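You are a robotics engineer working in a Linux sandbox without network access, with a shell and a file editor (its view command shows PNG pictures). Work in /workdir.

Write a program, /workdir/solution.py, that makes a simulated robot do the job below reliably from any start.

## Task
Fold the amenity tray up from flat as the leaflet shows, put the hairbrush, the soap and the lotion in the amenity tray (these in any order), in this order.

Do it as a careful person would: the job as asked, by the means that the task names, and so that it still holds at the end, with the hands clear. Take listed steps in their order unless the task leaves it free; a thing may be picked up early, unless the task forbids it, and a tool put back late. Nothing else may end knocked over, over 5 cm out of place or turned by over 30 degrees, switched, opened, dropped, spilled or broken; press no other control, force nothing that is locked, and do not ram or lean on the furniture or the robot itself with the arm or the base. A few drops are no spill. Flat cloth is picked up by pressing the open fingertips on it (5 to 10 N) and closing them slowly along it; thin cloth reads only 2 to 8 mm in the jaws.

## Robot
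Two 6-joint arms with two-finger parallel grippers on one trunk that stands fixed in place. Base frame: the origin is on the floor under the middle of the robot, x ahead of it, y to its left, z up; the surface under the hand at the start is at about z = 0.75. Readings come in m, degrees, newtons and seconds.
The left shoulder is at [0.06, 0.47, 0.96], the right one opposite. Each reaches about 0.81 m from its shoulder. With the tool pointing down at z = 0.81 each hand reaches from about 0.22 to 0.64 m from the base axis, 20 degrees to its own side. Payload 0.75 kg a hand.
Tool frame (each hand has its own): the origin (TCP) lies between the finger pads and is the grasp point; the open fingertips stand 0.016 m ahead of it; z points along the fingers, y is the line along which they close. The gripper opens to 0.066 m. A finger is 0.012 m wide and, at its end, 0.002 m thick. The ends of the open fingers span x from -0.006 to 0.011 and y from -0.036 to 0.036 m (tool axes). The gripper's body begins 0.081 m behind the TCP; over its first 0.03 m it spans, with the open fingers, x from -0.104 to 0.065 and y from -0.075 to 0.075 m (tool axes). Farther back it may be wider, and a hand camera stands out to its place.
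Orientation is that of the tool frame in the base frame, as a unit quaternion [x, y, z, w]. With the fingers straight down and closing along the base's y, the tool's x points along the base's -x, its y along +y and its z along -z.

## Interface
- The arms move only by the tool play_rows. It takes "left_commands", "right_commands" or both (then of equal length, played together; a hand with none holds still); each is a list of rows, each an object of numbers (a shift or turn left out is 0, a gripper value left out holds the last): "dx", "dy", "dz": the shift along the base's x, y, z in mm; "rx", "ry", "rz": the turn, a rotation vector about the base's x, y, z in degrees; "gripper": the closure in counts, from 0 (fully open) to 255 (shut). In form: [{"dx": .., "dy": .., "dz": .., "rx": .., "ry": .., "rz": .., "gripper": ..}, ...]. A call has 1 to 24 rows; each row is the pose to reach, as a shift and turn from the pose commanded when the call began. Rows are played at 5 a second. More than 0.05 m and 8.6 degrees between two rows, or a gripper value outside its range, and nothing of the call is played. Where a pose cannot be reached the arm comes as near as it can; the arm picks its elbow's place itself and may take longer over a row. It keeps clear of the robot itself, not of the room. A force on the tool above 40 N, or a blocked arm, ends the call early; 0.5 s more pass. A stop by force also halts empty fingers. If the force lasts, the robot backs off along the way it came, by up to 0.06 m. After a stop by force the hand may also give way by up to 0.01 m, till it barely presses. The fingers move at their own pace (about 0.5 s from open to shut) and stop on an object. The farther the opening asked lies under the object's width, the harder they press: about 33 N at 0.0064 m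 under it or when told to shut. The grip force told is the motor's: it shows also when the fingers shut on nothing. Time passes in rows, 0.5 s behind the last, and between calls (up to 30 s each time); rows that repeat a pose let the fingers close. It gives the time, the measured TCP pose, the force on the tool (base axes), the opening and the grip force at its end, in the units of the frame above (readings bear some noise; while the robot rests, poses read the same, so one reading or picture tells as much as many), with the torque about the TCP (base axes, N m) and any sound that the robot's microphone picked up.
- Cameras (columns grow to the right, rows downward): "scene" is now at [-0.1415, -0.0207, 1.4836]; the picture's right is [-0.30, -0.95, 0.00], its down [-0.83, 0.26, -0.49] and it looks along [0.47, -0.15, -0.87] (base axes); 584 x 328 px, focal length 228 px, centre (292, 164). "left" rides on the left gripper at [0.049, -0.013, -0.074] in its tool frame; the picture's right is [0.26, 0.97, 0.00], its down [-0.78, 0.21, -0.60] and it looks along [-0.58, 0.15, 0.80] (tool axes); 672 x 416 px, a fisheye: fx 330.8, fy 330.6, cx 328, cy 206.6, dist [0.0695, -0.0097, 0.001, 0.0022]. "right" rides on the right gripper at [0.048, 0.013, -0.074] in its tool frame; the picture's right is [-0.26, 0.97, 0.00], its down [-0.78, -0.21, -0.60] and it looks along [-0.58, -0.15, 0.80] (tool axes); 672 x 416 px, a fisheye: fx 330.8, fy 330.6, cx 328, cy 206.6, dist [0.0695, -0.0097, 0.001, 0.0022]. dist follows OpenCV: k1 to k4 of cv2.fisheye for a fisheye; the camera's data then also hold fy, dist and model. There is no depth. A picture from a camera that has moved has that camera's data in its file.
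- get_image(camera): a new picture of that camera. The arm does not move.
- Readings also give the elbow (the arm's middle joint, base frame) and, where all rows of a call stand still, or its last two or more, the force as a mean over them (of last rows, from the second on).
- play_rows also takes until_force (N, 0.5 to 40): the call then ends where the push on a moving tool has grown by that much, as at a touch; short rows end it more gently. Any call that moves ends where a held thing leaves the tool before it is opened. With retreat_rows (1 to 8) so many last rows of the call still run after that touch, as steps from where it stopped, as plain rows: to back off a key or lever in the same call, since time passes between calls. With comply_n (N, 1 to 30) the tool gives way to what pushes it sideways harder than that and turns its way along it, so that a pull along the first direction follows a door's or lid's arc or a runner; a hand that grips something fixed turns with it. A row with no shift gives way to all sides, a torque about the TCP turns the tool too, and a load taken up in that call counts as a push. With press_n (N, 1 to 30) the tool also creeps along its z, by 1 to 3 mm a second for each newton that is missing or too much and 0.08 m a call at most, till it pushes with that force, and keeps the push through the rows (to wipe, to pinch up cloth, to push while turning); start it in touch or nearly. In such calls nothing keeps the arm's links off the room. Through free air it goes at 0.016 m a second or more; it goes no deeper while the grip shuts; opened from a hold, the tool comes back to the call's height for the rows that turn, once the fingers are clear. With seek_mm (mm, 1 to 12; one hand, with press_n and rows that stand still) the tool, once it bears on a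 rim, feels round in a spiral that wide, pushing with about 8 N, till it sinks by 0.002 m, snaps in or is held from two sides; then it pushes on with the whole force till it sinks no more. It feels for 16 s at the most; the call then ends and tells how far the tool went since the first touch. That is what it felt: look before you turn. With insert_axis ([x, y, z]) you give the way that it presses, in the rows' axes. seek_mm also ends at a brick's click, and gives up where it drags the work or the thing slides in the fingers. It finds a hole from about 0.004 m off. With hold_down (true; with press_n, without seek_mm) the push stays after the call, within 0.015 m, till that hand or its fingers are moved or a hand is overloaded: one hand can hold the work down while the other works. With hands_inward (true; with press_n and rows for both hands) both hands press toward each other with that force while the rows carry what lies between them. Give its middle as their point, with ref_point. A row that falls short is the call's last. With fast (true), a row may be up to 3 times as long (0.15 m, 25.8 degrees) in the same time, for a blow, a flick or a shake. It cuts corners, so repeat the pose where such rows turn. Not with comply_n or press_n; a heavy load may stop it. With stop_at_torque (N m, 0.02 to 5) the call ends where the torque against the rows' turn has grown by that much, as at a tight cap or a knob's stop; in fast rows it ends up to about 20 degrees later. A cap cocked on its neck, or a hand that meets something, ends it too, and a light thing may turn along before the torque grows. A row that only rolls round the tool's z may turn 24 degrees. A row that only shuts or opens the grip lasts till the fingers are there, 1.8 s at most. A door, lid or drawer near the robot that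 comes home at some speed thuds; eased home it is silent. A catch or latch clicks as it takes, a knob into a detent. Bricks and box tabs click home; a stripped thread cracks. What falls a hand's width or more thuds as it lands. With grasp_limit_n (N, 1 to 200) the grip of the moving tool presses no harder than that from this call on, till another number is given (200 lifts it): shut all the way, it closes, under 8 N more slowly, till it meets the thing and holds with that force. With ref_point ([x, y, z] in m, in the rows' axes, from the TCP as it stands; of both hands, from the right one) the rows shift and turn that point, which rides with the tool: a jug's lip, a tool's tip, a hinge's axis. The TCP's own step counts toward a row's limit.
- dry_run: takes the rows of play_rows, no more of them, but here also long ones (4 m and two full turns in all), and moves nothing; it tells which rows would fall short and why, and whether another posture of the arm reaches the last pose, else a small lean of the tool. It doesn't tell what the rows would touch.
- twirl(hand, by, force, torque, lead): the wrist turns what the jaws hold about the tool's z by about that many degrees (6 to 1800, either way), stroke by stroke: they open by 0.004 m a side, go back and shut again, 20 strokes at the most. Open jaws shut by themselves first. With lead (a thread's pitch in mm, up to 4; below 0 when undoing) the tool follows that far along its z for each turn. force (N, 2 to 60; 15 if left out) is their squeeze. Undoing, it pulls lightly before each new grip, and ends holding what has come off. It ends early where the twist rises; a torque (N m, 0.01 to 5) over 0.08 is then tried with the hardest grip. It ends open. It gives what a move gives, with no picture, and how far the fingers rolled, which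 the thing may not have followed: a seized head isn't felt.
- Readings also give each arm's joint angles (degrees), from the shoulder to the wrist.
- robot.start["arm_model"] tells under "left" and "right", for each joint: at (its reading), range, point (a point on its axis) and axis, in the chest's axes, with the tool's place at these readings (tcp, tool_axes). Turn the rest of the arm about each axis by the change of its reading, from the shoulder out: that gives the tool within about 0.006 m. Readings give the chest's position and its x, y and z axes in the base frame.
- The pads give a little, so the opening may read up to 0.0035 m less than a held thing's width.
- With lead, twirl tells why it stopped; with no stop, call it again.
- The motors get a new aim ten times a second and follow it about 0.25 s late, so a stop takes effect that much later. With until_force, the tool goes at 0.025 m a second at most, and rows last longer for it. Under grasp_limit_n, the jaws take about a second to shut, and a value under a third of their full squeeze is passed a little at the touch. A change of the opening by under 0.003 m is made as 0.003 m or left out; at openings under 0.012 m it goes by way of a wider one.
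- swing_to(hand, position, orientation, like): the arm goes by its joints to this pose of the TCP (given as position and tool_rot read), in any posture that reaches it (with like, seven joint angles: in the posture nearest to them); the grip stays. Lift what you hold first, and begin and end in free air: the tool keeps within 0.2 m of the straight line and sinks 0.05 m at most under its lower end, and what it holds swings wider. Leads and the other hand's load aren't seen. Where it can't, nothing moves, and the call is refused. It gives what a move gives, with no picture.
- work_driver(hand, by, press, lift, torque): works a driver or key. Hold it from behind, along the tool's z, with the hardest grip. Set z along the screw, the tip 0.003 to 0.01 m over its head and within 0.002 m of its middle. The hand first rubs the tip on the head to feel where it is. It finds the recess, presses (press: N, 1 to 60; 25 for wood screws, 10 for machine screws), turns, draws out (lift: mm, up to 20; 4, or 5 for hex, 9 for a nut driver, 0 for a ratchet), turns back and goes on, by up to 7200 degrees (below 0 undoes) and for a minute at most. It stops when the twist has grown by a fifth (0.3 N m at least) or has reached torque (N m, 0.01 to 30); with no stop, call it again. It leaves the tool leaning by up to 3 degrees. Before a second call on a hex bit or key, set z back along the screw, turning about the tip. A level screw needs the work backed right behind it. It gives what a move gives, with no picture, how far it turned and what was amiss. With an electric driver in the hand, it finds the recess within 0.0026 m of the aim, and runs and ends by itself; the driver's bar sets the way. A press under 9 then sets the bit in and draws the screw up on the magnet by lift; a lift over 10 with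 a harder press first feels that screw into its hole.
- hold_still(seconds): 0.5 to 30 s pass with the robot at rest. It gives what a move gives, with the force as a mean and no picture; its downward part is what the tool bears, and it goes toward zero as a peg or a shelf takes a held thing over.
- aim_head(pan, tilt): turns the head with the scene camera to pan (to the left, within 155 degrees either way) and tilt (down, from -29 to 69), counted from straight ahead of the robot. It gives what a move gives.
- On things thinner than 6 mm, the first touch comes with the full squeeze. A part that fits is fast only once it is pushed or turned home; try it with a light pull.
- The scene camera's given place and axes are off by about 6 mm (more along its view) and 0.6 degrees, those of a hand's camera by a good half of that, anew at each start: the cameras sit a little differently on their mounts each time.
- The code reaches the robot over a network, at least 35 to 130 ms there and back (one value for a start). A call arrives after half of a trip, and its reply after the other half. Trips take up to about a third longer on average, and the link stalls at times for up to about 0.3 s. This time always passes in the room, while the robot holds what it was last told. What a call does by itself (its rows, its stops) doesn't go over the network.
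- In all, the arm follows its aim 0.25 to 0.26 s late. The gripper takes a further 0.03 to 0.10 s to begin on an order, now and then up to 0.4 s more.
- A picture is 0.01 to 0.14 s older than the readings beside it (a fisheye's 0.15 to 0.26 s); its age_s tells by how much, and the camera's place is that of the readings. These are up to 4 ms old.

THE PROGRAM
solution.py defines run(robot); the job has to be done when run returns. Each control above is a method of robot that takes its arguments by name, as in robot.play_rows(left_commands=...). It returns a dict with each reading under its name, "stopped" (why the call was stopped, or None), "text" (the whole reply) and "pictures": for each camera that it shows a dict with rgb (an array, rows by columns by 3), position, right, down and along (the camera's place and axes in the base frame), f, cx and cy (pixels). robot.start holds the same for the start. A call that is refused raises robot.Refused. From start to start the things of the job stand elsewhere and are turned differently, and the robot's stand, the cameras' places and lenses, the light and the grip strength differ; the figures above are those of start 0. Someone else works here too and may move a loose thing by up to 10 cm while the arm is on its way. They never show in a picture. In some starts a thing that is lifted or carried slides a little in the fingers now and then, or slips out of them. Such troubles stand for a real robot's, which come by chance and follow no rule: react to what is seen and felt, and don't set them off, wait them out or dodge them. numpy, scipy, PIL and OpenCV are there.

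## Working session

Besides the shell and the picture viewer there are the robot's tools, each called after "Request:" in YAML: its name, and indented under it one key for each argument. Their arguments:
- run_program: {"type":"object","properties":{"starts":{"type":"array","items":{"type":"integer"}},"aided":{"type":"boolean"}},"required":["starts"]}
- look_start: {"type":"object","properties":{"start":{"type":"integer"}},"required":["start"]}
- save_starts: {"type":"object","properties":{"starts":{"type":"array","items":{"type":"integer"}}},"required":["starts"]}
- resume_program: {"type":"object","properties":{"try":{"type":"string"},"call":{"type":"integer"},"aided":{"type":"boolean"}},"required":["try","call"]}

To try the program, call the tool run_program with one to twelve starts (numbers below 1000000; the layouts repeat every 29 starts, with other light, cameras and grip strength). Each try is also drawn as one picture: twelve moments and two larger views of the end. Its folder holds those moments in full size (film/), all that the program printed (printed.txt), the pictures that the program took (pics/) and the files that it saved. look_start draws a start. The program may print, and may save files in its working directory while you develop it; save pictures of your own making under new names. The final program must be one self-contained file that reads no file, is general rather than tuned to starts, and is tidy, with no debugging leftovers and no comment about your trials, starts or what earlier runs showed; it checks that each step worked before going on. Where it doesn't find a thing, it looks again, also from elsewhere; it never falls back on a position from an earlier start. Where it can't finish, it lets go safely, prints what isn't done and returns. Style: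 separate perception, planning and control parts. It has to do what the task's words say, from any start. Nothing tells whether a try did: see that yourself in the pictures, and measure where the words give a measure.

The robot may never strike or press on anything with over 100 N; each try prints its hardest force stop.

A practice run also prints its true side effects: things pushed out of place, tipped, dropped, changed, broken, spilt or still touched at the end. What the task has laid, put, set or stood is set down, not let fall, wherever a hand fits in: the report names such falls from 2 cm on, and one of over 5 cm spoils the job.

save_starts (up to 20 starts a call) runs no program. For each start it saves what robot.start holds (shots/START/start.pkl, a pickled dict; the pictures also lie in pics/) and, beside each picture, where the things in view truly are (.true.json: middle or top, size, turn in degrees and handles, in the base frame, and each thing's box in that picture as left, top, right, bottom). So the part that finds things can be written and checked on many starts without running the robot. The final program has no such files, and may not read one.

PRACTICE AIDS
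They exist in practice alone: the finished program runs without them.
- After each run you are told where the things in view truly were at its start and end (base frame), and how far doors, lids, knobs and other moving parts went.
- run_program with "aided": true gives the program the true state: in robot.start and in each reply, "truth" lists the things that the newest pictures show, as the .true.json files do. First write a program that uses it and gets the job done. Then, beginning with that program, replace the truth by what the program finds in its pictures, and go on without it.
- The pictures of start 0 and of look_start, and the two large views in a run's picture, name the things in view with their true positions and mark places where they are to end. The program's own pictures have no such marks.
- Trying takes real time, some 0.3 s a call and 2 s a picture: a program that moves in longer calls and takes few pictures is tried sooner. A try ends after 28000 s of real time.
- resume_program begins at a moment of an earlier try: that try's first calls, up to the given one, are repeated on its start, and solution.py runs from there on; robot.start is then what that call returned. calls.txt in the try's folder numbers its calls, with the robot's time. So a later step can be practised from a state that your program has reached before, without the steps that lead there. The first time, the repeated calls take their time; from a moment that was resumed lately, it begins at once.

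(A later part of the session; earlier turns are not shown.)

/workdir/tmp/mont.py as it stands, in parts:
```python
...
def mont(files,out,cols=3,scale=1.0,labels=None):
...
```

```bash
cd /workdir; python3 -c "
import pkgutil;print([m.name for m in pkgutil.iter_modules() if 'site-packages' in str(m.module_finder)])"
cat > dev/base0.py <<'E'
import numpy as np, time, pickle, cv2
from scipy.spatial.transform import Rotation as Rot
np.set_printoptions(precision=4,suppress=True,linewidth=200)
def unit(v):
    v=np.array(v,float);return v/np.linalg.norm(v)
def frame(z,x):
    z=unit(z);x=np.array(x,float);x=unit(x-z*(x@z));return np.c_[x,np.cross(z,x),z]
def rv(v): return Rot.from_rotvec(v).as_matrix()
def Rz(d): return rv([0,0,np.radians(d)])
E
cat dev/base0.py - > solution.py <<'E'
def run(robot):
    log=[]
    def swing(h,p,R):
        try: return robot.swing_to(hand=h,position=list(map(float,p)),orientation=Rot.from_matrix(R).as_quat().tolist())
        except robot.Refused as e: print('ref',e)
    def snap(h,r,tag,cmd=None):
        g=robot.get_image(camera=h); log.append(dict(tag=tag,hand=h,r={k:v for k,v in r.items() if k!='pictures'},pic=dict(g['pictures'][h]),truth=g['truth'],cmd=cmd))
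    robot.aim_head(pan=0,tilt=55)
    rng=np.random.default_rng(0)
    T=[t for t in robot.start['truth'] if t['name']=='amenity tray'][0]; c=np.array(T['centre'])
    D=frame([0,0,-1],[-1,0,0])
    for h,s in (('left',1),('right',-1)):
        o='right' if s>0 else 'left'
        swing(o,[0.28,-s*0.38,1.0],D)
        p=np.array([0.33,s*0.05,0.92]);R=D
        swing(h,p,R)
        n=0
        while n<28:
            yaw=rng.uniform(-130,130)-s*55; tilt=rng.uniform(0,35); az=np.radians(-s*55+rng.uniform(-100,100))
            z=np.array([np.sin(np.radians(tilt))*np.cos(az),np.sin(np.radians(tilt))*np.sin(az),-np.cos(np.radians(tilt))])
            R2=frame(z,Rz(yaw)@[-1,0,0])
            al=R2@unit([-0.4,0.15*s,0.9])
            if al[2]>-0.7: continue
            cam=c+np.r_[rng.uniform(-.04,.04,2),0]-al*rng.uniform(0.17,0.3)
            p2=cam-R2@[0.049,-0.013*s,-0.074]
            w=p2-0.2*z
            if np.linalg.norm(w-[0.06,0.47*s,0.96])>0.585 or p2[2]<0.8 or p2[0]<0.24 or p2[0]>0.42 or w[0]>0.40: continue
            r_=Rot.from_matrix(R2@R.T).as_rotvec()*180/np.pi
            if np.linalg.norm(r_)>100: continue
            k=int(max(np.linalg.norm(r_)/7,np.linalg.norm(p2-p)/0.025,3))+1
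            rows=[dict(zip(['dx','dy','dz','rx','ry','rz'],map(float,np.r_[(p2-p)*1000,r_]*min(1,(i+1)/k)))) for i in range(k+2)]
            d=robot.dry_run(**{h+'_commands':rows})
            if n==0: print(d['text'])
            r=robot.play_rows(**{h+'_commands':rows})
            p,R=p2,R2;n+=1
            print(h,r['stopped'],(np.array(r[h+'_position'])-p)*1000,Rot.from_matrix(Rot.from_quat(r[h+'_tool_rot']).as_matrix()@R.T).as_rotvec()*57.3,r[h+'_wrist_force'],d['text'][:60])
            snap(h,r,'cal',(p,R))
    swing('right',[0.3,-0.2,0.95],D)
    for x in ([0,0,1],[1,0,0]):
        r=swing('right',[0.33,0.12,0.89],frame([0,1,-0.15],x))
        r=swing('left',[0.33,0.19,0.96],frame([0,0,-1],[0,1,0]))
        r=swing('left',[0.33,0.17,0.99],frame([0,0.2,-1],[0,1,0]))
        for g in (0,255):
            r=robot.play_rows(right_commands=[{'gripper':g}]*4)
            snap('left',r,'shape');snap('right',r,'finger')
        swing('left',[0.33,0.35,1.0],frame([0,0,-1],[0,1,0]))
    pickle.dump((log,robot.start['arm_model']),open('log.pkl','wb'))
E
```

```text
['OpenGL', 'PIL', 'absl', 'etils', 'fsspec', 'glfw', 'importlib_resources', 'mujoco', 'numpy', 'scipy', 'typing_extensions', 'zipp']
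```

Request:
run_program:
  starts: [22,51]
  aided: true

```text
start 22: the program ran to its end; ended at 191 s after 194 calls; force stops 0; side effects: none; picture: runs/004_start22/film.png
truly, at the start (base frame, m): amenity tray middle [0.337, 0.013, 0.751], turned 85.0 degrees; hairbrush middle [0.303, -0.313, 0.768], turned -116.0 degrees; amenity tray inside top [0.333, 0.013, 0.753], turned 85.0 degrees; soap middle [0.395, -0.314, 0.769], turned -116.0 degrees; lotion middle [0.355, -0.394, 0.795], turned -116.0 degrees; amenity tray front wall middle [0.42, 0.006, 0.751], turned to -0.0 degrees (shut 90.0, open 0.0); amenity tray back wall middle [0.255, 0.02, 0.751], turned to -0.0 degrees (shut 90.0, open 0.0); amenity tray right outer wall middle [0.347, 0.135, 0.751], turned to 0.0 degrees (shut 90.0, open 0.0); amenity tray left outer wall middle [0.328, -0.109, 0.751], turned to 0.0 degrees (shut 90.0, open 0.0); amenity tray right front ear middle [0.429, 0.127, 0.751], turned to 0.0 degrees (shut 90.0, open 0.0); amenity tray right wall top middle [0.349, 0.162, 0.751], turned to -0.0 degrees (shut 90.0, open 0.0); amenity tray left front ear middle [0.409, -0.114, 0.751], turned to -0.0 degrees (shut 90.0, open 0.0); amenity tray right back ear middle [0.266, 0.14, 0.751], turned to -0.0 degrees (shut 90.0, open 0.0); amenity tray left wall top middle [0.325, -0.136, 0.751], turned to -0.0 degrees (shut 90.0, open 0.0); amenity tray left back ear middle [0.246, -0.101, 0.751], turned to 0.0 degrees (shut 90.0, open 0.0); toiletries board middle [0.346, -0.334, 0.754], turned -116.0 degrees
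truly, at the end (base frame, m): amenity tray middle [0.337, 0.013, 0.751], turned 85.0 degrees; hairbrush middle [0.303, -0.313, 0.768], turned -116.0 degrees; soap middle [0.395, -0.314, 0.769], turned -116.0 degrees; lotion middle [0.355, -0.394, 0.795], turned -116.0 degrees; amenity tray right outer wall middle [0.347, 0.135, 0.751], turned to 0.0 degrees (shut 90.0, open 0.0); amenity tray right wall top middle [0.349, 0.162, 0.751], turned to -0.0 degrees (shut 90.0, open 0.0); amenity tray right back ear middle [0.266, 0.14, 0.751], turned to -0.0 degrees (shut 90.0, open 0.0); amenity tray right inner wall middle [0.352, 0.189, 0.751], turned to -0.0 degrees (shut 90.0, open 0.0); amenity tray right front ear middle [0.429, 0.127, 0.751], turned to 0.0 degrees (shut 90.0, open 0.0); amenity tray back wall middle [0.255, 0.02, 0.751], turned to -0.0 degrees (shut 90.0, open 0.0); amenity tray front wall middle [0.42, 0.006, 0.751], turned to -0.0 degrees (shut 90.0, open 0.0); amenity tray left outer wall middle [0.328, -0.109, 0.751], turned to 0.0 degrees (shut 90.0, open 0.0); amenity tray left back ear middle [0.246, -0.101, 0.751], turned to 0.0 degrees (shut 90.0, open 0.0); amenity tray left front ear middle [0.409, -0.114, 0.751], turned to -0.0 degrees (shut 90.0, open 0.0); amenity tray left wall top middle [0.325, -0.136, 0.751], turned to -0.0 degrees (shut 90.0, open 0.0); left desk drawer middle [0.416, 0.235, 0.628], slid to 0.0 (shut 0.0, open 0.36)
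truly, parts that move: amenity tray front wall turns from 90 (shut) to 0 (open) degrees: -0 at the start, -0 to -0 on the way, -0 at the end; amenity tray back wall turns from 90 (shut) to 0 (open) degrees: -0 at the start, -0 to -0 on the way, -0 at the end; amenity tray right outer wall turns from 90 (shut) to 0 (open) degrees: 0 at the start, 0 to 0 on the way, 0 at the end; amenity tray left outer wall turns from 90 (shut) to 0 (open) degrees: 0 at the start, 0 to 0 on the way, 0 at the end; amenity tray right front ear turns from 90 (shut) to 0 (open) degrees: 0 at the start, 0 to 0 on the way, 0 at the end; amenity tray right wall top turns from 90 (shut) to 0 (open) degrees: -0 at the start, -0 to -0 on the way, -0 at the end; amenity tray left front ear turns from 90 (shut) to 0 (open) degrees: -0 at the start, -0 to -0 on the way, -0 at the end; amenity tray right back ear turns from 90 (shut) to 0 (open) degrees: -0 at the start, -0 to -0 on the way, -0 at the end
[ -1.3959  -5.3305 -10.3145] [-1.0471  0.6909 -0.4332] [-2.4, -4.4, -0.4] every row is in reach
right None [  0.542   -4.7286 -19.3576] [-2.1969  0.7987  0.0228] [2.0, 4.9, -0.6] every row is in reach
right None [ -1.8394  -2.8415 -15.1319] [-1.8572  0.9453  0.2622] [1.5, 2.5, 0.2] every row is in reach
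right None [-0.7663 -5.6825 -8.4392] [-1.1268  0.7851 -0.6544] [-1.6, -3.4, -0.6] every row is in reach
right None [-3.6102 -3.8878 -9.922 ] [-1.1197  0.6445  0.534 ] [-3.5, -4.8, 0.1] every row is in reach
right None [ -2.0447  -1.2984 -13.771 ] [-1.4343  1.3714 -0.1335] [2.9, 3.8, -0.4] every row is in reach
right None [ -0.1817  -3.1931 -12.6927] [-1.6259  0.9164 -0.0594] [2.0, 2.9, -0.7] every row is in reach
right None [ 0.1166 -2.2365 -3.6881] [-0.4252  0.5362 -0.0563] [1.8, -0.1, 1.3] every row is in reach
right None [-3.0757 -4.7771 -9.7323] [-1.3022  0.7247  0.4702] [-3.3, -4.2, 0.3] every row is in reach
right None [ -4.1119  -3.416  -15.1   ] [-1.528   1.2805  0.2414] [2.7, 2.8, -1.9] every row is in reach
right None [-1.2002 -6.6156 -9.3431] [-1.2487  0.3563  0.1657] [-1.6, -3.7, 0.6] every row is in reach
right None [ -4.7541  -5.4948 -10.949 ] [-1.5724  0.7246  0.5038] [-2.8, -3.2, 0.3] every row is in reach
right None [ -0.1118  -3.5485 -21.2432] [-1.8394  1.3159  0.0212] [3.0, 3.9, -0.8] every row is in reach
right None [ -0.3565  -3.349  -16.1711] [-1.8136  1.3003 -0.4059] [2.4, 2.8, -1.8] every row is in reach
right None [ -0.9507  -5.5428 -10.4267] [-1.0369  0.6028  0.1594] [-2.5, -4.9, 0.3] every row is in reach
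right None [ -0.7293  -4.5756 -15.6186] [-1.4582  0.7834 -0.5369] [0.6, 2.9, -0.7] every row is in reach
right None [ -4.019   -4.6531 -18.5031] [-1.8319  1.0705  0.1774] [1.3, 3.8, -1.0] every row is in reach
right None [ -5.1916  -6.0565 -20.7461] [-2.22    1.5377  0.4743] [-0.6, -0.8, -1.4] every row is in reach
right None [ -1.1399  -6.2109 -11.617 ] [-1.2917  0.5959 -0.0631] [-1.3, -3.3, -0.4] every row is in reach
right None [ -1.4167  -5.5883 -10.0577] [-1.4569  0.5123 -0.0103] [-1.5, -4.3, 0.6] every row is in reach
right None [-2.0768 -1.5965 -6.6308] [-0.635   0.366   0.1655] [0.9, 0.0, 1.5] every row is in reach
right None [ -3.0149  -1.4956 -16.8536] [-1.549   1.3982  0.0576] [2.7, 2.8, -0.7] every row is in reach
right None [-3.1398 -6.1955 -9.5845] [-1.163   0.8567 -0.1276] [-1.2, -2.3, 1.7] every row is in reach
right None [  0.003   -3.815  -16.9473] [-1.6752  1.3088 -0.6532] [3.2, 3.7, 0.0] every row is in reach

start 51: the program ran to its end; ended at 186 s after 194 calls; force stops 0; side effects: none; picture: runs/004_start51/film.png
truly, at the start (base frame, m): amenity tray middle [0.337, 0.013, 0.751], turned 85.0 degrees; hairbrush middle [0.303, -0.313, 0.768], turned -116.0 degrees; amenity tray inside top [0.333, 0.013, 0.753], turned 85.0 degrees; soap middle [0.395, -0.314, 0.769], turned -116.0 degrees; lotion middle [0.355, -0.394, 0.795], turned -116.0 degrees; toiletries board middle [0.346, -0.334, 0.754], turned -116.0 degrees; amenity tray back wall middle [0.255, 0.02, 0.751], turned to -0.0 degrees (shut 90.0, open 0.0); amenity tray left back ear middle [0.246, -0.101, 0.751], turned to 0.0 degrees (shut 90.0, open 0.0); amenity tray left outer wall middle [0.328, -0.109, 0.751], turned to 0.0 degrees (shut 90.0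, open 0.0); amenity tray left wall top middle [0.325, -0.136, 0.751], turned to -0.0 degrees (shut 90.0, open 0.0); amenity tray front wall middle [0.42, 0.006, 0.751], turned to -0.0 degrees (shut 90.0, open 0.0); folding leaflet middle [0.571, -0.286, 0.883], turned -92.0 degrees; surface spray bottle trigger middle [0.52, -0.595, 0.93], turned to -0.0 degrees (shut 0.0, open 20.0); amenity tray left inner wall middle [0.323, -0.163, 0.751], turned to -0.0 degrees (shut 90.0, open 0.0); amenity tray right back ear middle [0.266, 0.14, 0.751], turned to -0.0 degrees (shut 90.0, open 0.0); amenity tray left front ear middle [0.409, -0.114, 0.751], turned to -0.0 degrees (shut 90.0, open 0.0)
truly, at the end (base frame, m): amenity tray middle [0.337, 0.013, 0.751], turned 85.0 degrees; hairbrush middle [0.303, -0.313, 0.768], turned -116.0 degrees; soap middle [0.395, -0.314, 0.769], turned -116.0 degrees; lotion middle [0.355, -0.394, 0.795], turned -116.0 degrees; amenity tray right outer wall middle [0.347, 0.135, 0.751], turned to 0.0 degrees (shut 90.0, open 0.0); amenity tray right back ear middle [0.266, 0.14, 0.751], turned to -0.0 degrees (shut 90.0, open 0.0); amenity tray right wall top middle [0.349, 0.162, 0.751], turned to -0.0 degrees (shut 90.0, open 0.0); amenity tray right inner wall middle [0.352, 0.189, 0.751], turned to -0.0 degrees (shut 90.0, open 0.0); amenity tray right front ear middle [0.429, 0.127, 0.751], turned to 0.0 degrees (shut 90.0, open 0.0); amenity tray back wall middle [0.255, 0.02, 0.751], turned to -0.0 degrees (shut 90.0, open 0.0); amenity tray front wall middle [0.42, 0.006, 0.751], turned to -0.0 degrees (shut 90.0, open 0.0); amenity tray left outer wall middle [0.328, -0.109, 0.751], turned to 0.0 degrees (shut 90.0, open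 0.0); amenity tray left back ear middle [0.246, -0.101, 0.751], turned to 0.0 degrees (shut 90.0, open 0.0); amenity tray left front ear middle [0.409, -0.114, 0.751], turned to -0.0 degrees (shut 90.0, open 0.0); amenity tray left wall top middle [0.325, -0.136, 0.751], turned to -0.0 degrees (shut 90.0, open 0.0); left desk drawer middle [0.416, 0.235, 0.628], slid to 0.0 (shut 0.0, open 0.36)
truly, parts that move: amenity tray back wall turns from 90 (shut) to 0 (open) degrees: -0 at the start, -0 to -0 on the way, -0 at the end; amenity tray left back ear turns from 90 (shut) to 0 (open) degrees: 0 at the start, 0 to 0 on the way, 0 at the end; amenity tray left outer wall turns from 90 (shut) to 0 (open) degrees: 0 at the start, 0 to 0 on the way, 0 at the end; amenity tray left wall top turns from 90 (shut) to 0 (open) degrees: -0 at the start, -0 to -0 on the way, -0 at the end; amenity tray front wall turns from 90 (shut) to 0 (open) degrees: -0 at the start, -0 to -0 on the way, -0 at the end; surface spray bottle trigger turns from 0 (shut) to 20 (open) degrees: -0 at the start, -0 to -0 on the way, -0 at the end; amenity tray left inner wall turns from 90 (shut) to 0 (open) degrees: -0 at the start, -0 to -0 on the way, -0 at the end; amenity tray right back ear turns from 90 (shut) to 0 (open) degrees: -0 at the start, -0 to -0 on the way, -0 at the end
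1.1959  -5.5305 -10.4145] [-1.2727  0.7787 -0.6959] [-2.8, -4.8, 0.4] every row is in reach
right None [  0.342   -3.8286 -18.7576] [-2.2192  0.7903  0.2724] [1.8, 4.7, -1.2] every row is in reach
right None [ -2.6394  -2.4415 -14.6319] [-1.8861  1.1902  0.1949] [1.5, 4.3, -1.1] every row is in reach
right None [-0.4663 -5.7825 -9.0392] [-1.262   0.6945 -0.1838] [-0.2, -3.4, -0.2] every row is in reach
right None [ -4.1102  -3.6878 -10.822 ] [-1.4549  0.484   0.3462] [-3.7, -5.7, 0.8] every row is in reach
right None [ -2.6447  -2.2984 -14.871 ] [-1.5825  1.5254 -0.0116] [2.2, 3.5, -0.9] every row is in reach
right None [  0.4183  -2.6931 -12.6927] [-1.5122  0.8776 -0.1438] [1.2, 3.2, -0.2] every row is in reach
right None [ 0.1166 -3.7365 -3.8881] [-0.3069  0.124  -0.3593] [0.3, 0.7, 2.2] every row is in reach
right None [-3.5757 -4.4771 -9.1323] [-1.2911  0.4762  0.3559] [-2.6, -4.2, -0.5] every row is in reach
right None [ -4.6119  -4.116  -15.6   ] [-1.826   0.9919 -0.1605] [1.7, 3.9, -1.5] every row is in reach
right None [-0.7002 -6.5156 -7.8431] [-1.2402  0.4599 -0.0602] [-0.7, -3.0, 0.0] every row is in reach
right None [ -4.7541  -5.0948 -11.549 ] [-1.5842  0.7403  0.402 ] [-2.2, -3.8, 1.0] every row is in reach
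right None [ -0.0118  -3.7485 -21.5432] [-1.8143  1.1597 -0.0138] [3.8, 4.6, -1.2] every row is in reach
right None [ -0.6565  -3.149  -16.1711] [-1.6364  1.0446 -0.0922] [1.7, 3.1, -1.1] every row is in reach
right None [ -1.3507  -5.7428 -10.2267] [-1.0987  0.859   0.067 ] [-1.9, -4.2, -0.3] every row is in reach
right None [ -1.1293  -5.0756 -12.8186] [-1.45    0.7838 -0.6487] [0.5, -1.2, 0.5] every row is in reach
right None [ -4.019   -3.6531 -18.5031] [-2.0516  0.9579  0.0546] [1.8, 4.3, -2.4] every row is in reach
right None [ -5.0916  -6.2565 -21.5461] [-2.3341  1.4936  0.3182] [-0.2, 0.1, -1.7] every row is in reach
right None [ -1.0399  -5.7109 -10.217 ] [-1.0688  0.6518 -0.1759] [-1.7, -3.9, -0.7] every row is in reach
right None [ -2.0167  -6.2883 -10.7577] [-1.1551  0.5085  0.2897] [0.0, -4.1, 0.5] every row is in reach
right None [-0.6768 -2.6965 -7.3308] [-0.7395  0.3368 -0.0934] [0.3, 0.6, 1.1] every row is in reach
right None [ -3.5149  -0.8956 -16.4536] [-1.4404  1.3398 -0.2071] [2.6, 3.1, -1.7] every row is in reach
right None [-1.7398 -6.6955 -9.4845] [-1.1326  0.7894 -0.543 ] [-1.6, -3.9, 1.4] every row is in reach
right None [  0.003   -3.215  -17.1473] [-1.5791  1.2531 -0.5462] [2.7, 4.4, -0.7] every row is in reach
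```

```bash
cd /workdir; ls runs/004_start22; python3 - <<'E'
import pickle,cv2,numpy as np,sys
sys.path.insert(0,'tmp');from mont import mont
log,am=pickle.load(open('runs/004_start22/log.pkl','rb'))
g=lambda im:(255*(im/255.)**0.55).astype(np.uint8)[...,::-1].copy()
S=[g(l['pic']['rgb']) for l in log if l['tag']=='shape']+[g(l['pic']['rgb']) for l in log if l['tag']=='finger'][:2]
mont(S,'tmp/m.png',3,1)
E
```

```text
calls.txt
film
film.png
log.pkl
pics
printed.txt
solution.py
```

View /workdir/tmp/m.png

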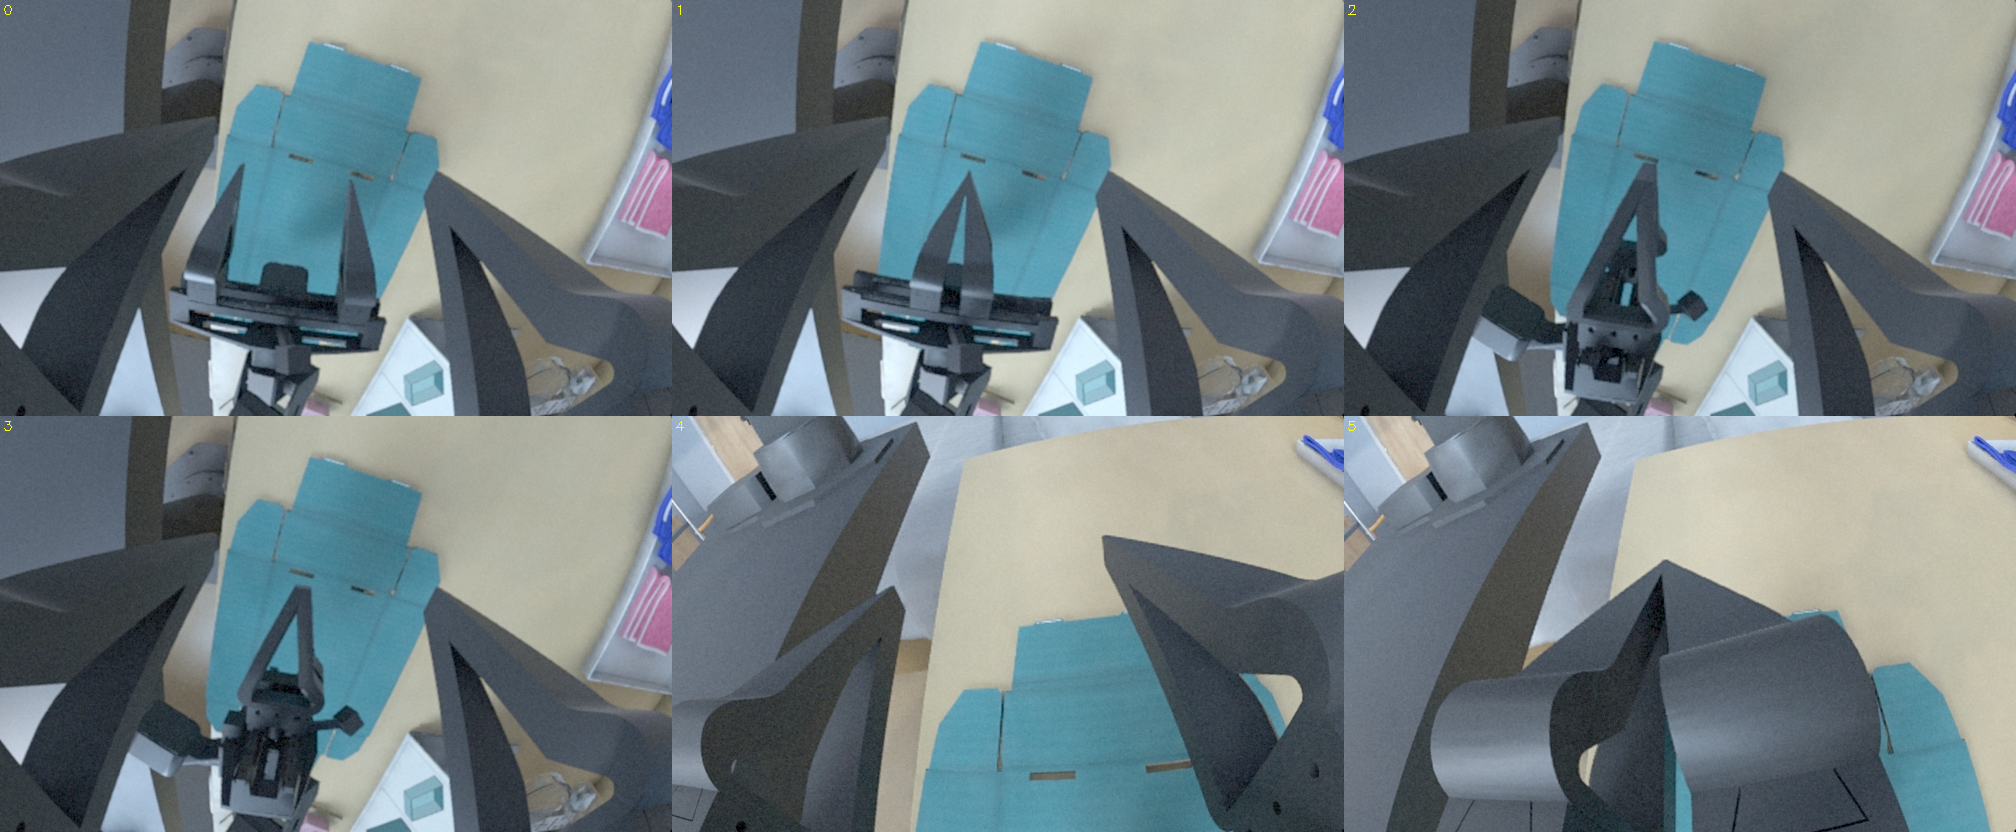

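```bash
cd /workdir
cat > dev/cal0.py <<'E'
exec(open('/workdir/dev/base0.py').read())
from scipy.optimize import least_squares
from scipy.ndimage import map_coordinates
def camR(p): 
    M=np.c_[p['right'],p['down'],p['along']];u,_,v=np.linalg.svd(M);return u@v
def proj(p,R,t,X):
    c=(X-t)@R
    if p.get('model')=='fisheye':
        r=np.hypot(c[...,0],c[...,1])+1e-12;th=np.arctan2(r,c[...,2]);k=p['dist'];t2=th*th
        d=th*(1+t2*(k[0]+t2*(k[1]+t2*(k[2]+t2*k[3]))))/r
        return np.stack([p['f']*d*c[...,0]+p['cx'],p['fy']*d*c[...,1]+p['cy']],-1)
    return np.stack([p['f']*c[...,0]/c[...,2]+p['cx'],p['f']*c[...,1]/c[...,2]+p['cy']],-1)
Q=np.array([(0,107.4),(95,107.4),(95.1,105.5),(128,105.5),(147,90),(147,66),(142,61),(146,59),(153,57),(153.1,55),(199,55),(199,0)])
def outline(Q):
    P=np.vstack([Q,(Q*[1,-1])[::-1][1:],(Q*[-1,-1])[1:],(Q*[-1,1])[::-1][1:]])/1000
    pts=[];ns=[]
    for a,b in zip(P[:-1],P[1:]):
        L=np.linalg.norm(b-a)
        if L<0.015: continue
        d=(b-a)/L
        for s in np.arange(0.004,L-0.0035,0.003): pts.append(a+d*s);ns.append([-d[1],d[0]])
    return np.c_[pts,np.zeros(len(pts))],np.c_[ns,np.zeros(len(pts))]
def teal(rgb):
    f=cv2.GaussianBlur(rgb.astype(np.float32),(0,0),0.7)
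    return ((f[...,1]+f[...,2])/2-f[...,0])/(f.mean(2)+8)
def traypose(truths):
    T={}
    for tr in truths:
        for t in tr:T[t['name']]=t
    M={'back wall':(0,59),'front wall':(0,-59)}
    for s,n in((1,'right'),(-1,'left')):
        M.update({n+' back ear':(95*s,83.7),n+' front ear':(95*s,-83.7),n+' outer wall':(98.3*s,0),n+' wall top':(146.3*s,0),n+' inner wall':(153.2*s,0)})
    A=[];B=[]
    for k,v in M.items():
        if 'amenity tray '+k in T: A.append(complex(*v)/1000);B.append(complex(*T['amenity tray '+k]['pivot'][:2]))
    A=np.array(A);B=np.array(B);a=np.angle(((B-B.mean())*np.conj(A-A.mean())).sum());c=B.mean()-A.mean()*np.exp(1j*a)
    return rv([0,0,a]),np.array([c.real,c.imag,0.75])
def fit(p,R,t,P,N,th=0.0027):
    S=teal(p['rgb']);f=p['rgb'].astype(float);Lm=f.mean(2)
    for w in (40,25,14,8,4,3,3):
        X=P.copy();X[:,2]=np.where(((t-P)*N).sum(1)>0,0,th)
        u=proj(p,R,t,X);tg=proj(p,R,t,X+np.cross([0,0,1],N)*1e-4)-u;n=np.c_[tg[:,1],-tg[:,0]];n/=np.linalg.norm(n,axis=1)[:,None]
        n*=np.sign(((proj(p,R,t,X+N*1e-4)-u)*n).sum(1))[:,None]
        s=np.arange(-w-3,w+3.1,0.5);G=u[:,None]+n[:,None]*s[:,None]
        V=map_coordinates(S,[G[...,1],G[...,0]],order=1,cval=np.nan)
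        W=map_coordinates(f[...,0],[G[...,1],G[...,0]],order=1,cval=np.nan)
        ok=(V[:,:-12]>0.35)&(V[:,12:]<-0.08)
        g=np.where(ok,W[:,8:-4]-W[:,4:-8],-1);g=np.nan_to_num(g,nan=-1);j=g.argmax(1);good=g.max(1)>5
        i=np.arange(len(j));seg=np.stack([W[i,j+k] for k in range(13)],1)
        a=(seg-seg[:,:1])/(seg[:,-1:]-seg[:,:1]+1e-6);d=s[j+12]-0.5*(a.sum(1)-0.5)
        good&=np.isfinite(d)
        if good.sum()<20: return None
        m=(u+n*d[:,None])[good];n=n[good];Xg=X[good]
        res=lambda x:((proj(p,rv(x[:3])@R,t+x[3:],Xg)-m)*n).sum(1)
        o=least_squares(lambda x:np.r_[res(x),x[:3]*10,x[3:]*50],np.zeros(6),loss='soft_l1',f_scale=max(0.4,w/10))
        R=rv(o.x[:3])@R;t=t+o.x[3:]
    return R,t,Xg,m,n,o.fun[:-6],np.where(good)[0]
E
cat > tmp/a.py <<'E'
exec(open('/workdir/dev/cal0.py').read())
log,am=pickle.load(open('runs/004_start22/log.pkl','rb'))
Rt,ct=traypose([l['truth'] for l in log]);P,N=outline(Q)
xs=np.arange(60,210,0.125);ys=np.arange(115,-5,-0.125);G=np.stack(np.meshgrid(xs,ys),-1)/1000
ims=[]
for l in log:
    if l['tag']!='cal':continue
    p=l['pic'];R0=Rt.T@camR(p);t0=Rt.T@(p['position']-ct)
    o=fit(p,R0,t0,P,N)
    if o is None: continue
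    R,t=o[:2]
    if len(ims)<8:print(l['hand'],len(o[2]),np.median(abs(o[5])).round(2),Rt@(t-t0)*1000,Rot.from_matrix(R0.T@R).as_rotvec()*57.3)
    if np.median(abs(o[5]))<0.6 and len(o[2])>120:
      for sx in(1,-1):
        for sy in (1,-1):
            X=np.dstack([G*[sx,sy],np.full(G.shape[:2],0.0027)]);u=proj(p,R,t,X[::8,::8]).astype(np.float32)
            im=cv2.remap(p['rgb'],u[...,0],u[...,1],cv2.INTER_CUBIC)
            if (im.max(2)>60).mean()>0.93:
                u=proj(p,R,t,X).astype(np.float32);ims.append(cv2.remap(p['rgb'],u[...,0],u[...,1],cv2.INTER_CUBIC))
print(len(ims))
M=np.median(np.array(ims[:40]),0).astype(np.uint8)[...,::-1].copy()
for x in range(60,210,10): cv2.line(M,((x-60)*8,0),((x-60)*8,12),(0,0,255));cv2.putText(M,str(x),((x-60)*8,24),0,0.4,(0,0,255))
for y in range(0,115,10): cv2.line(M,(0,(115-y)*8),(12,(115-y)*8),(0,0,255));cv2.putText(M,str(y),(14,(115-y)*8),0,0.4,(0,0,255))
for x in range(60,210,10):
    for y in range(0,115,10): cv2.circle(M,((x-60)*8,(115-y)*8),1,(0,0,255))
cv2.imwrite('tmp/m.png',M)
E
python3 tmp/a.py
```

```text
left 34 0.6 [  8.6319 -34.3569 -11.6026] [-3.8133  2.0147  6.3276]
left 32 0.22 [ 2.533  -0.2022 -1.6792] [-0.7813  0.0209  0.5391]
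left 26 0.25 [  1.231  -28.1769 -27.0447] [-2.453  -4.5191  2.5042]
left 28 0.31 [ 2.6267 -0.331  -1.4699] [-0.0613  0.2814  1.4795]
left 25 0.44 [-0.0105  0.3685 -3.4238] [-0.3491 -2.6216  0.306 ]
left 32 0.38 [-13.8851 -50.6949 -29.6625] [-1.0004  5.1739  5.6173]
left 31 0.32 [ -8.3368 -55.7598 -17.0383] [-5.6809  4.2074 -1.25  ]
left 42 0.12 [ 2.0246 -8.354  -2.6372] [0.6642 0.6854 1.0147]
left 48 0.43 [-10.3735 -26.1564 -14.5011] [-2.1058 -0.8294  1.1643]
left 33 0.1 [ 0.9748 25.0604 -0.7792] [ 3.9836 -3.5503  2.3753]
left 29 0.56 [12.8927 -1.6859 -0.3916] [-1.0914 -2.1193 -2.1311]
left 32 0.2 [6.057  0.5468 0.4638] [2.4251 0.2685 2.7828]
left 33 0.29 [-3.344  -1.7757 -8.4559] [ 0.4747 -1.4193  2.3397]
right 101 0.29 [-7.7616  7.9215 -9.9969] [-3.6068  1.639  -0.636 ]
right 129 0.22 [-10.5503   7.5555  -7.4308] [-2.8213  0.5032 -2.0674]
right 167 0.34 [-5.5033 -3.3226 -8.0918] [-2.9695 -1.2484 -1.907 ]
right 118 0.19 [-3.7537  1.0989 -9.034 ] [-2.0753  0.972  -2.4477]
right 141 0.4 [-2.7271 -4.4662 -2.6946] [-0.6161 -1.6586 -2.0589]
right 193 0.38 [-3.7637  6.6434 -5.7389] [-2.595  -0.7861 -1.5424]
right 181 0.37 [-6.8635  5.6967 -6.1525] [-2.0823 -0.5266 -2.4915]
right 169 0.31 [-1.524  -3.8354 -2.6338] [-0.8945 -0.8524 -2.2897]
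right 104 0.27 [  3.6419 -12.5128  -7.8596] [-0.5256  1.0278 -2.0379]
right 204 0.42 [-3.5933  3.0842 -1.0514] [ 1.4678 -1.6109 -2.2699]
right 192 0.34 [-4.5802  9.4438  1.8729] [ 1.7314 -0.7073 -2.5817]
right 167 0.29 [-5.2853  6.3929 -4.3175] [ 0.3205 -1.5673 -3.1705]
12
```

View /workdir/tmp/m.png

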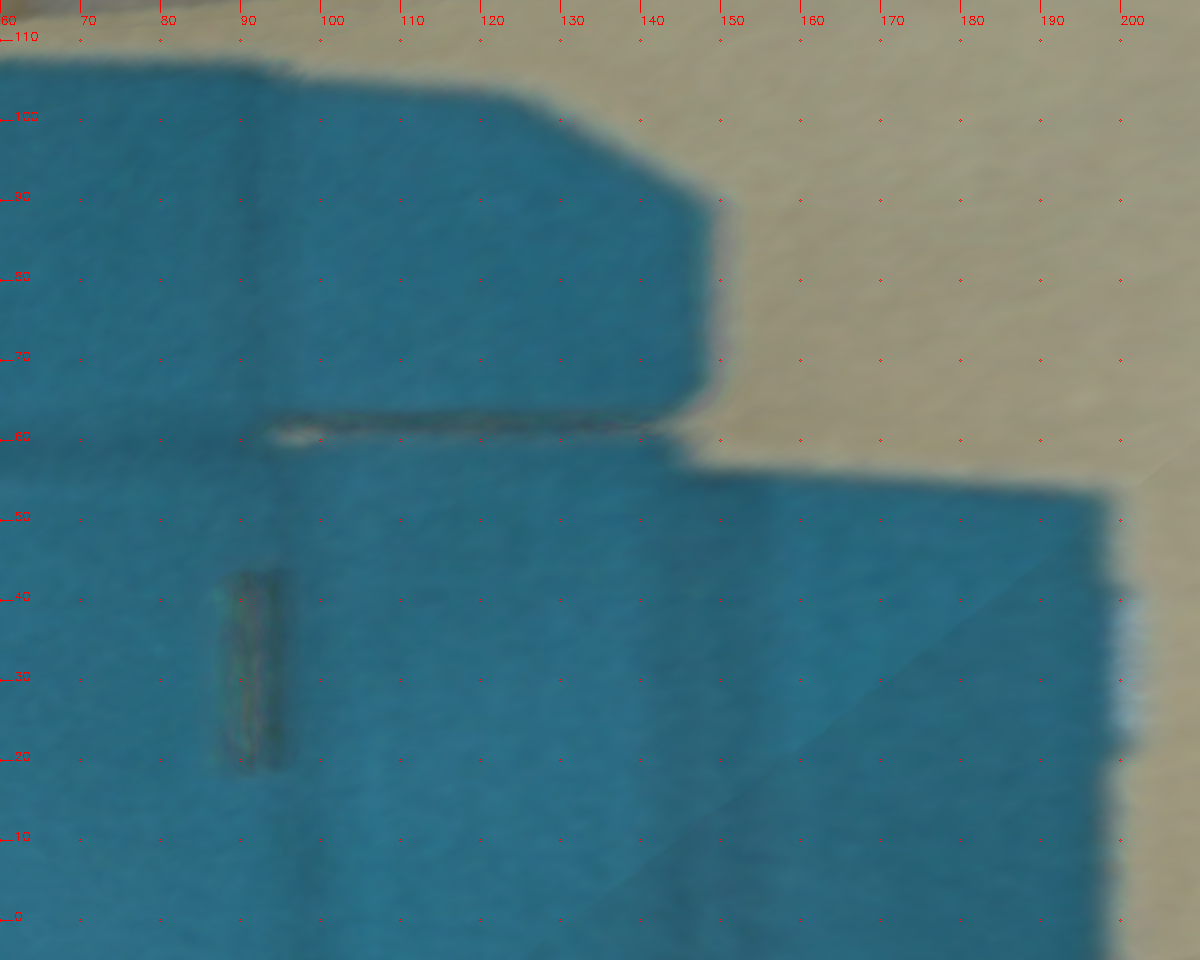

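```bash
cd /workdir; python3 - <<'E'
s=open('dev/cal0.py').read()
s=s.replace("Q=np.array([(0,107.4),(95,107.4),(95.1,105.5),(128,105.5),(147,90),(147,66),(142,61),(146,59),(153,57),(153.1,55),(199,55),(199,0)])",
"Q=np.array([(0,107.2),(95,107.2),(95.1,105.6),(125,103),(149.5,90),(149.5,67),(143,62),(146,57),(199,53.5),(199,42),(199,20),(199,0)])")
s=s.replace("return ((f[...,1]+f[...,2])/2-f[...,0])/(f.mean(2)+8)","return np.log(((f[...,1]+f[...,2])/2+6)/(f[...,0]+6))")
s=s.replace("ok=(V[:,:-12]>0.35)&(V[:,12:]<-0.08)","ok=(V[:,:-12]>0.45)&(V[:,12:]<0.2)&(W[:,12:]>2*W[:,:-12])")
s=s.replace("if L<0.015: continue","if L<0.015 or (abs(a[0])>0.19 and 0.025<abs(a[1]+b[1])/2<0.035): continue")
open('dev/cal0.py','w').write(s)
E
cat > tmp/a.py <<'E'
exec(open('/workdir/dev/cal0.py').read())
out={}
for it in range(4):
  P,N=outline(Q);F=[]
  for run in (22,51):
    log,am=pickle.load(open(f'runs/004_start{run}/log.pkl','rb'))
    Rt,ct=traypose([l['truth'] for l in log]);out[run]=(am,[])
    for l in log:
        if l['tag']!='cal':continue
        p=l['pic'];R0=Rt.T@camR(p);t0=Rt.T@(p['position']-ct)
        o=fit(p,R0,t0,P,N)
        if o is None or len(o[2])<80 or np.median(abs(o[5]))>0.6: continue
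        F.append((p,o));out[run][1].append((l['hand'],l['r'],{k:v for k,v in p.items() if k!='rgb'},Rt@o[0],Rt@o[1]+ct,(o[2]@Rt.T+ct,o[3],o[4]),l['cmd']))
  print(len(F),np.mean([np.median(abs(o[5])) for p,o in F]),np.mean([len(o[2]) for p,o in F]))
  segs=[(0,1),(2,3),(3,4),(4,5),(7,8),(10,11)]
  A=np.zeros((len(P),13))
  for i,pt in enumerate(abs(P[:,:2])*1000):
    for k,(a,b) in enumerate(segs):
        d=Q[b]-Q[a];s=(pt-Q[a])@d/(d@d)
        if 0<=s<=1 and np.linalg.norm(Q[a]+s*d-pt)<0.01:
            if k in(0,5):A[i,2*k]=1
            else:A[i,2*k]=1-s;A[i,2*k+1]=s
  H=np.eye(13)*1e-3;g=np.zeros(13)
  for p,(R,t,X,m,n,r,idx) in F:
    top=(X[:,2]>0)[:,None]*np.array([0,0,1e-3])
    f=lambda x:((proj(p,rv(x[:3])@R,t+x[3:6],X+N[idx]*(A[idx]@x[6:])[:,None]/1000+top*x[18])-m)*n).sum(1)
    J=np.stack([(f(np.eye(19)[k]*1e-6)-r)/1e-6 for k in range(19)],1);w=1/(1+(r/0.5)**2)
    HH=J.T@(J*w[:,None]);gg=J.T@(r*w);K=HH[6:,:6]@np.linalg.inv(HH[:6,:6]);H+=HH[6:,6:]-K@HH[:6,6:];g+=gg[6:]-K@gg[:6]
  H[0,0]+=1e9;x=-np.linalg.solve(H,g);print(x)
  L=[]
  for k,(a,b) in enumerate(segs):
    d=unit(Q[b]-Q[a]);n=np.array([-d[1],d[0]]);L.append((Q[a]+n*x[2*k],Q[b]+n*x[2*k+(k not in(0,5))]))
  def X(l,m):
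    s=np.linalg.solve(np.c_[l[1]-l[0],m[0]-m[1]],m[0]-l[0]);return l[0]+s[0]*(l[1]-l[0])
  for k,(a,b) in enumerate(segs):Q[a],Q[b]=L[k]
  Q[3]=X(L[1],L[2]);Q[4]=X(L[2],L[3]);Q[8,0]=Q[9,0]=Q[10,0]
print(Q.round(1).tolist())
pickle.dump(out,open('tmp/cal.pkl','wb'))
E
python3 tmp/a.py
```

```text
112 0.14117449252537043 154.01785714285714
[-0.     -0.     -0.3487  0.2579  0.2774 -0.2351  0.7244  0.7129 -0.2718 -0.0079  0.6601 -0.      0.2321]
112 0.10234268884210462 153.79464285714286
[ 0.     -0.     -0.049   0.0302  0.0289  0.0025  0.0922  0.1117 -0.0522 -0.0339  0.1    -0.      0.2663]
112 0.1020736291886405 153.8125
[ 0.     -0.     -0.008   0.0067  0.0063  0.0001  0.0178  0.0221 -0.0124 -0.0116  0.0175 -0.      0.2815]
112 0.10228591452818317 153.83035714285714
[ 0.     -0.     -0.0023  0.0013  0.0023 -0.0004  0.0019  0.0053 -0.0022 -0.0024  0.003  -0.      0.2843]
[[0.0, 107.2], [95.0, 107.2], [95.1, 105.2], [125.1, 103.3], [150.3, 89.3], [150.4, 67.0], [143.0, 62.0], [146.0, 56.7], [199.8, 53.4], [199.8, 42.0], [199.8, 20.0], [199.8, 0.0]]
```

```bash
cd /workdir
cat > tmp/b.py <<'E'
exec(open('/workdir/dev/cal0.py').read())
out=pickle.load(open('tmp/cal.pkl','rb'))
I=[0,1,3,4,5,6]
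def fk(m,q):
    R=np.eye(3);t=np.zeros(3);ax=[];pt=[]
    for i,k in enumerate(I):
        a=unit(m['axis'][k]);p=np.array(m['point'][k]);ax.append(R@a);pt.append(R@p+t+[0,0,0.96])
        r=rv(a*np.radians(q[i]-m['at'][k]));t=t+R@(p-r@p);R=R@r
    return R@np.array(m['tool_axes']).T,R@m['tcp']+t+[0,0,0.96],np.array(ax),np.array(pt)
for run,(am,D) in out.items():
  for h in('left','right'):
    m=am[h];S=[d for d in D if d[0]==h]
    E=[];C=[]
    for _,r,p,R,t,_,cmd in S:
        q=np.array(r[h+'_joint angles'])[I];Rf,tf,_,_=fk(m,q);Rr=Rot.from_quat(r[h+'_tool_rot']).as_matrix()
        E.append(np.r_[(tf-r[h+'_position'])*1000,Rot.from_matrix(Rf@Rr.T).as_rotvec()*57.3]);C.append(np.r_[Rr.T@(p['position']-r[h+'_position'])*1000,Rot.from_matrix(Rr.T@camR(p)).as_rotvec()*57.29578])
    print(run,h,'fk-read',np.mean(E,0).round(2),np.std(E,0).round(2));print(' cam',np.mean(C,0).round(2),np.std(C,0).round(2))
    C=np.mean(C,0);Rc=rv(np.radians(C[3:]));tc=C[:3]/1000
    # linear model
    rows=[];y=[]
    for _,r,p,R,t,_,cmd in S:
        q=np.array(r[h+'_joint angles'])[I];Rf,tf,ax,pt=fk(m,q);R0=camR(p);t0=p['position']
        tip=np.array(r[h+'_position']);dR=R@R0.T
        y.append(np.r_[(t+dR@(tip-t0)-tip)*1000,Rot.from_matrix(dR).as_rotvec()*57.3])
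        tw=lambda a,o:np.r_[np.cross(a,tip-o)*1000/57.3,a]
        J=np.array([tw(a,o) for a,o in zip(ax,pt)]).T
        cam=np.array([tw(a,t0) for a in Rf.T]+[np.r_[a,0,0,0] for a in Rf.T]).T
        masses=[(1,0.8,(pt[1]+pt[2]*2)/3),(2,0.32,pt[2]*0.65+pt[4]*.35),(3,0.41,pt[2]*.15+pt[4]*.85),(4,0.12,pt[4]+Rf[:,2]*0.045),(5,0.65,tf+Rf@[-0.008,0,-0.11])]
        g=np.array([sum(ms*np.cross(c-pt[j],[0,0,-9.81])@ax[j] for l,ms,c in masses if l>=j) for j in range(6)])
        base=np.array([tw(a,pt[0]) for a in np.eye(3)[:2]]+[np.r_[a,0,0,0] for a in np.eye(3)]).T
        links=np.array([np.r_[unit(pt[2]-pt[1]),0,0,0],np.r_[unit(pt[4]-pt[2]),0,0,0]]).T
        rows.append(dict(off=J,cam=cam,grav=(J*g)[:,1:],sgn=(J*np.tanh(g/0.05))[:,3:],base=base,links=links,sin=np.c_[J*np.sin(np.radians(q)),J*np.cos(np.radians(q))],gain=J*(q-np.array(m['at'])[I])/100))
    y=np.array(y);print(' raw',y.mean(0).round(2),y.std(0).round(2))
    W=np.array([1,1,1,4,4,4.])
    for keys in(['off','cam'],['off','cam','grav'],['off','cam','grav','sgn'],['off','cam','grav','sgn','base','links'],['off','cam','grav','sgn','gain'],['off','cam','grav','sgn','sin']):
        A=np.array([np.hstack([r[k] for k in keys]) for r in rows]);B=(A*W[:,None]).reshape(-1,A.shape[2])
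        x=np.linalg.solve(B.T@B+0.03*np.eye(B.shape[1]),B.T@(y*W).ravel());e=y-A@x
        print('  ',keys[2:],e.std(0).round(2),x.round(2) if len(keys) in(4,) else '')
E
python3 tmp/b.py
```

```text
22 left fk-read [-0.06 -0.01 -0.05  0.01  0.   -0.02] [0.29 0.21 0.33 0.06 0.06 0.07]
 cam [ 49.09 -13.16 -74.01 -31.18 -23.97  72.45] [0.94 0.87 0.32 0.06 0.06 0.05]
 raw [ 2.14  1.25 -3.96 -0.97  1.13 -1.71] [1.31 1.93 1.56 0.86 0.9  0.47]
   [] [0.51 0.47 0.35 0.08 0.08 0.08] 
   ['grav'] [0.52 0.47 0.29 0.07 0.08 0.07] 
   ['grav', 'sgn'] [0.52 0.47 0.29 0.07 0.08 0.07] [-0.85 -0.74  0.72  2.27 -0.5  -3.58 -0.17 -0.23  0.03 -0.83  1.69  6.01  0.03 -0.06  0.04  0.11  0.02 -0.   -0.01 -0.23]
   ['grav', 'sgn', 'base', 'links'] [0.31 0.46 0.19 0.08 0.07 0.07] 
   ['grav', 'sgn', 'gain'] [0.37 0.48 0.24 0.08 0.08 0.07] 
   ['grav', 'sgn', 'sin'] [0.35 0.47 0.21 0.08 0.09 0.06] 
22 right fk-read [-0.04 -0.06 -0.07 -0.    0.01 -0.01] [0.22 0.33 0.35 0.08 0.05 0.07]
 cam [ 48.77  13.41 -74.5  -25.7  -33.39 100.8 ] [0.74 0.49 0.32 0.06 0.07 0.04]
 raw [-0.76  1.79 -3.49 -1.32 -2.05  0.9 ] [1.32 1.8  1.68 0.58 0.56 0.32]
   [] [0.81 0.77 0.38 0.12 0.29 0.09] 
   ['grav'] [0.85 0.72 0.35 0.12 0.27 0.09] 
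   ['grav', 'sgn'] [0.86 0.67 0.36 0.13 0.26 0.1 ] [ 0.87  0.96  0.18 -2.67 -0.17  1.31  0.24 -0.34 -0.21  2.11  1.27 -1.31 -0.01 -0.22 -1.73 -1.1  -0.08  0.17  0.12 -0.26]
   ['grav', 'sgn', 'base', 'links'] [0.76 0.61 0.28 0.11 0.25 0.1 ] 
   ['grav', 'sgn', 'gain'] [0.8  0.65 0.34 0.12 0.24 0.1 ] 
   ['grav', 'sgn', 'sin'] [0.81 0.62 0.34 0.13 0.24 0.1 ] 
51 left fk-read [-0.01 -0.08  0.03 -0.01 -0.01 -0.02] [0.29 0.19 0.25 0.05 0.06 0.06]
 cam [ 48.8  -12.37 -74.02 -31.14 -23.97  72.48] [0.88 0.84 0.32 0.06 0.07 0.05]
 raw [ 0.31 -0.96  1.69 -1.01  1.17 -1.6 ] [2.82 2.7  2.07 0.82 0.84 0.45]
   [] [0.34 0.44 0.35 0.08 0.06 0.09] 
   ['grav'] [0.36 0.46 0.28 0.08 0.06 0.07] 
   ['grav', 'sgn'] [0.37 0.46 0.28 0.08 0.06 0.07] [-0.66 -0.63  0.72  2.2  -0.49 -0.93 -0.04 -0.04  2.34 -1.9   0.29 -0.06  0.02 -0.09 -0.06 -0.05 -0.    0.   -0.   -0.23]
   ['grav', 'sgn', 'base', 'links'] [0.29 0.4  0.2  0.07 0.07 0.07] 
   ['grav', 'sgn', 'gain'] [0.29 0.44 0.23 0.08 0.06 0.07] 
   ['grav', 'sgn', 'sin'] [0.28 0.41 0.21 0.08 0.07 0.07] 
51 right fk-read [-0.05 -0.01 -0.03  0.01  0.    0.  ] [0.32 0.22 0.29 0.05 0.06 0.04]
 cam [ 48.16  13.11 -74.36 -25.7  -33.35 100.83] [0.53 0.8  0.26 0.08 0.06 0.04]
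 raw [-1.98 -0.77  3.64 -1.52 -2.02  0.96] [2.43 2.6  2.2  0.49 0.41 0.33]
   [] [0.46 0.59 0.5  0.16 0.19 0.09] 
   ['grav'] [0.45 0.6  0.48 0.16 0.18 0.08] 
   ['grav', 'sgn'] [0.46 0.58 0.47 0.17 0.17 0.08] [ 1.09  0.29  0.69 -2.86 -0.22 -0.32  0.25  0.15  1.64  0.2   0.15 -7.51  0.02 -0.26 -0.27 -1.31 -0.05  0.08  0.2   0.04]
   ['grav', 'sgn', 'base', 'links'] [0.42 0.47 0.28 0.1  0.12 0.08] 
   ['grav', 'sgn', 'gain'] [0.45 0.57 0.46 0.17 0.16 0.08] 
   ['grav', 'sgn', 'sin'] [0.45 0.56 0.46 0.17 0.16 0.08] 
```

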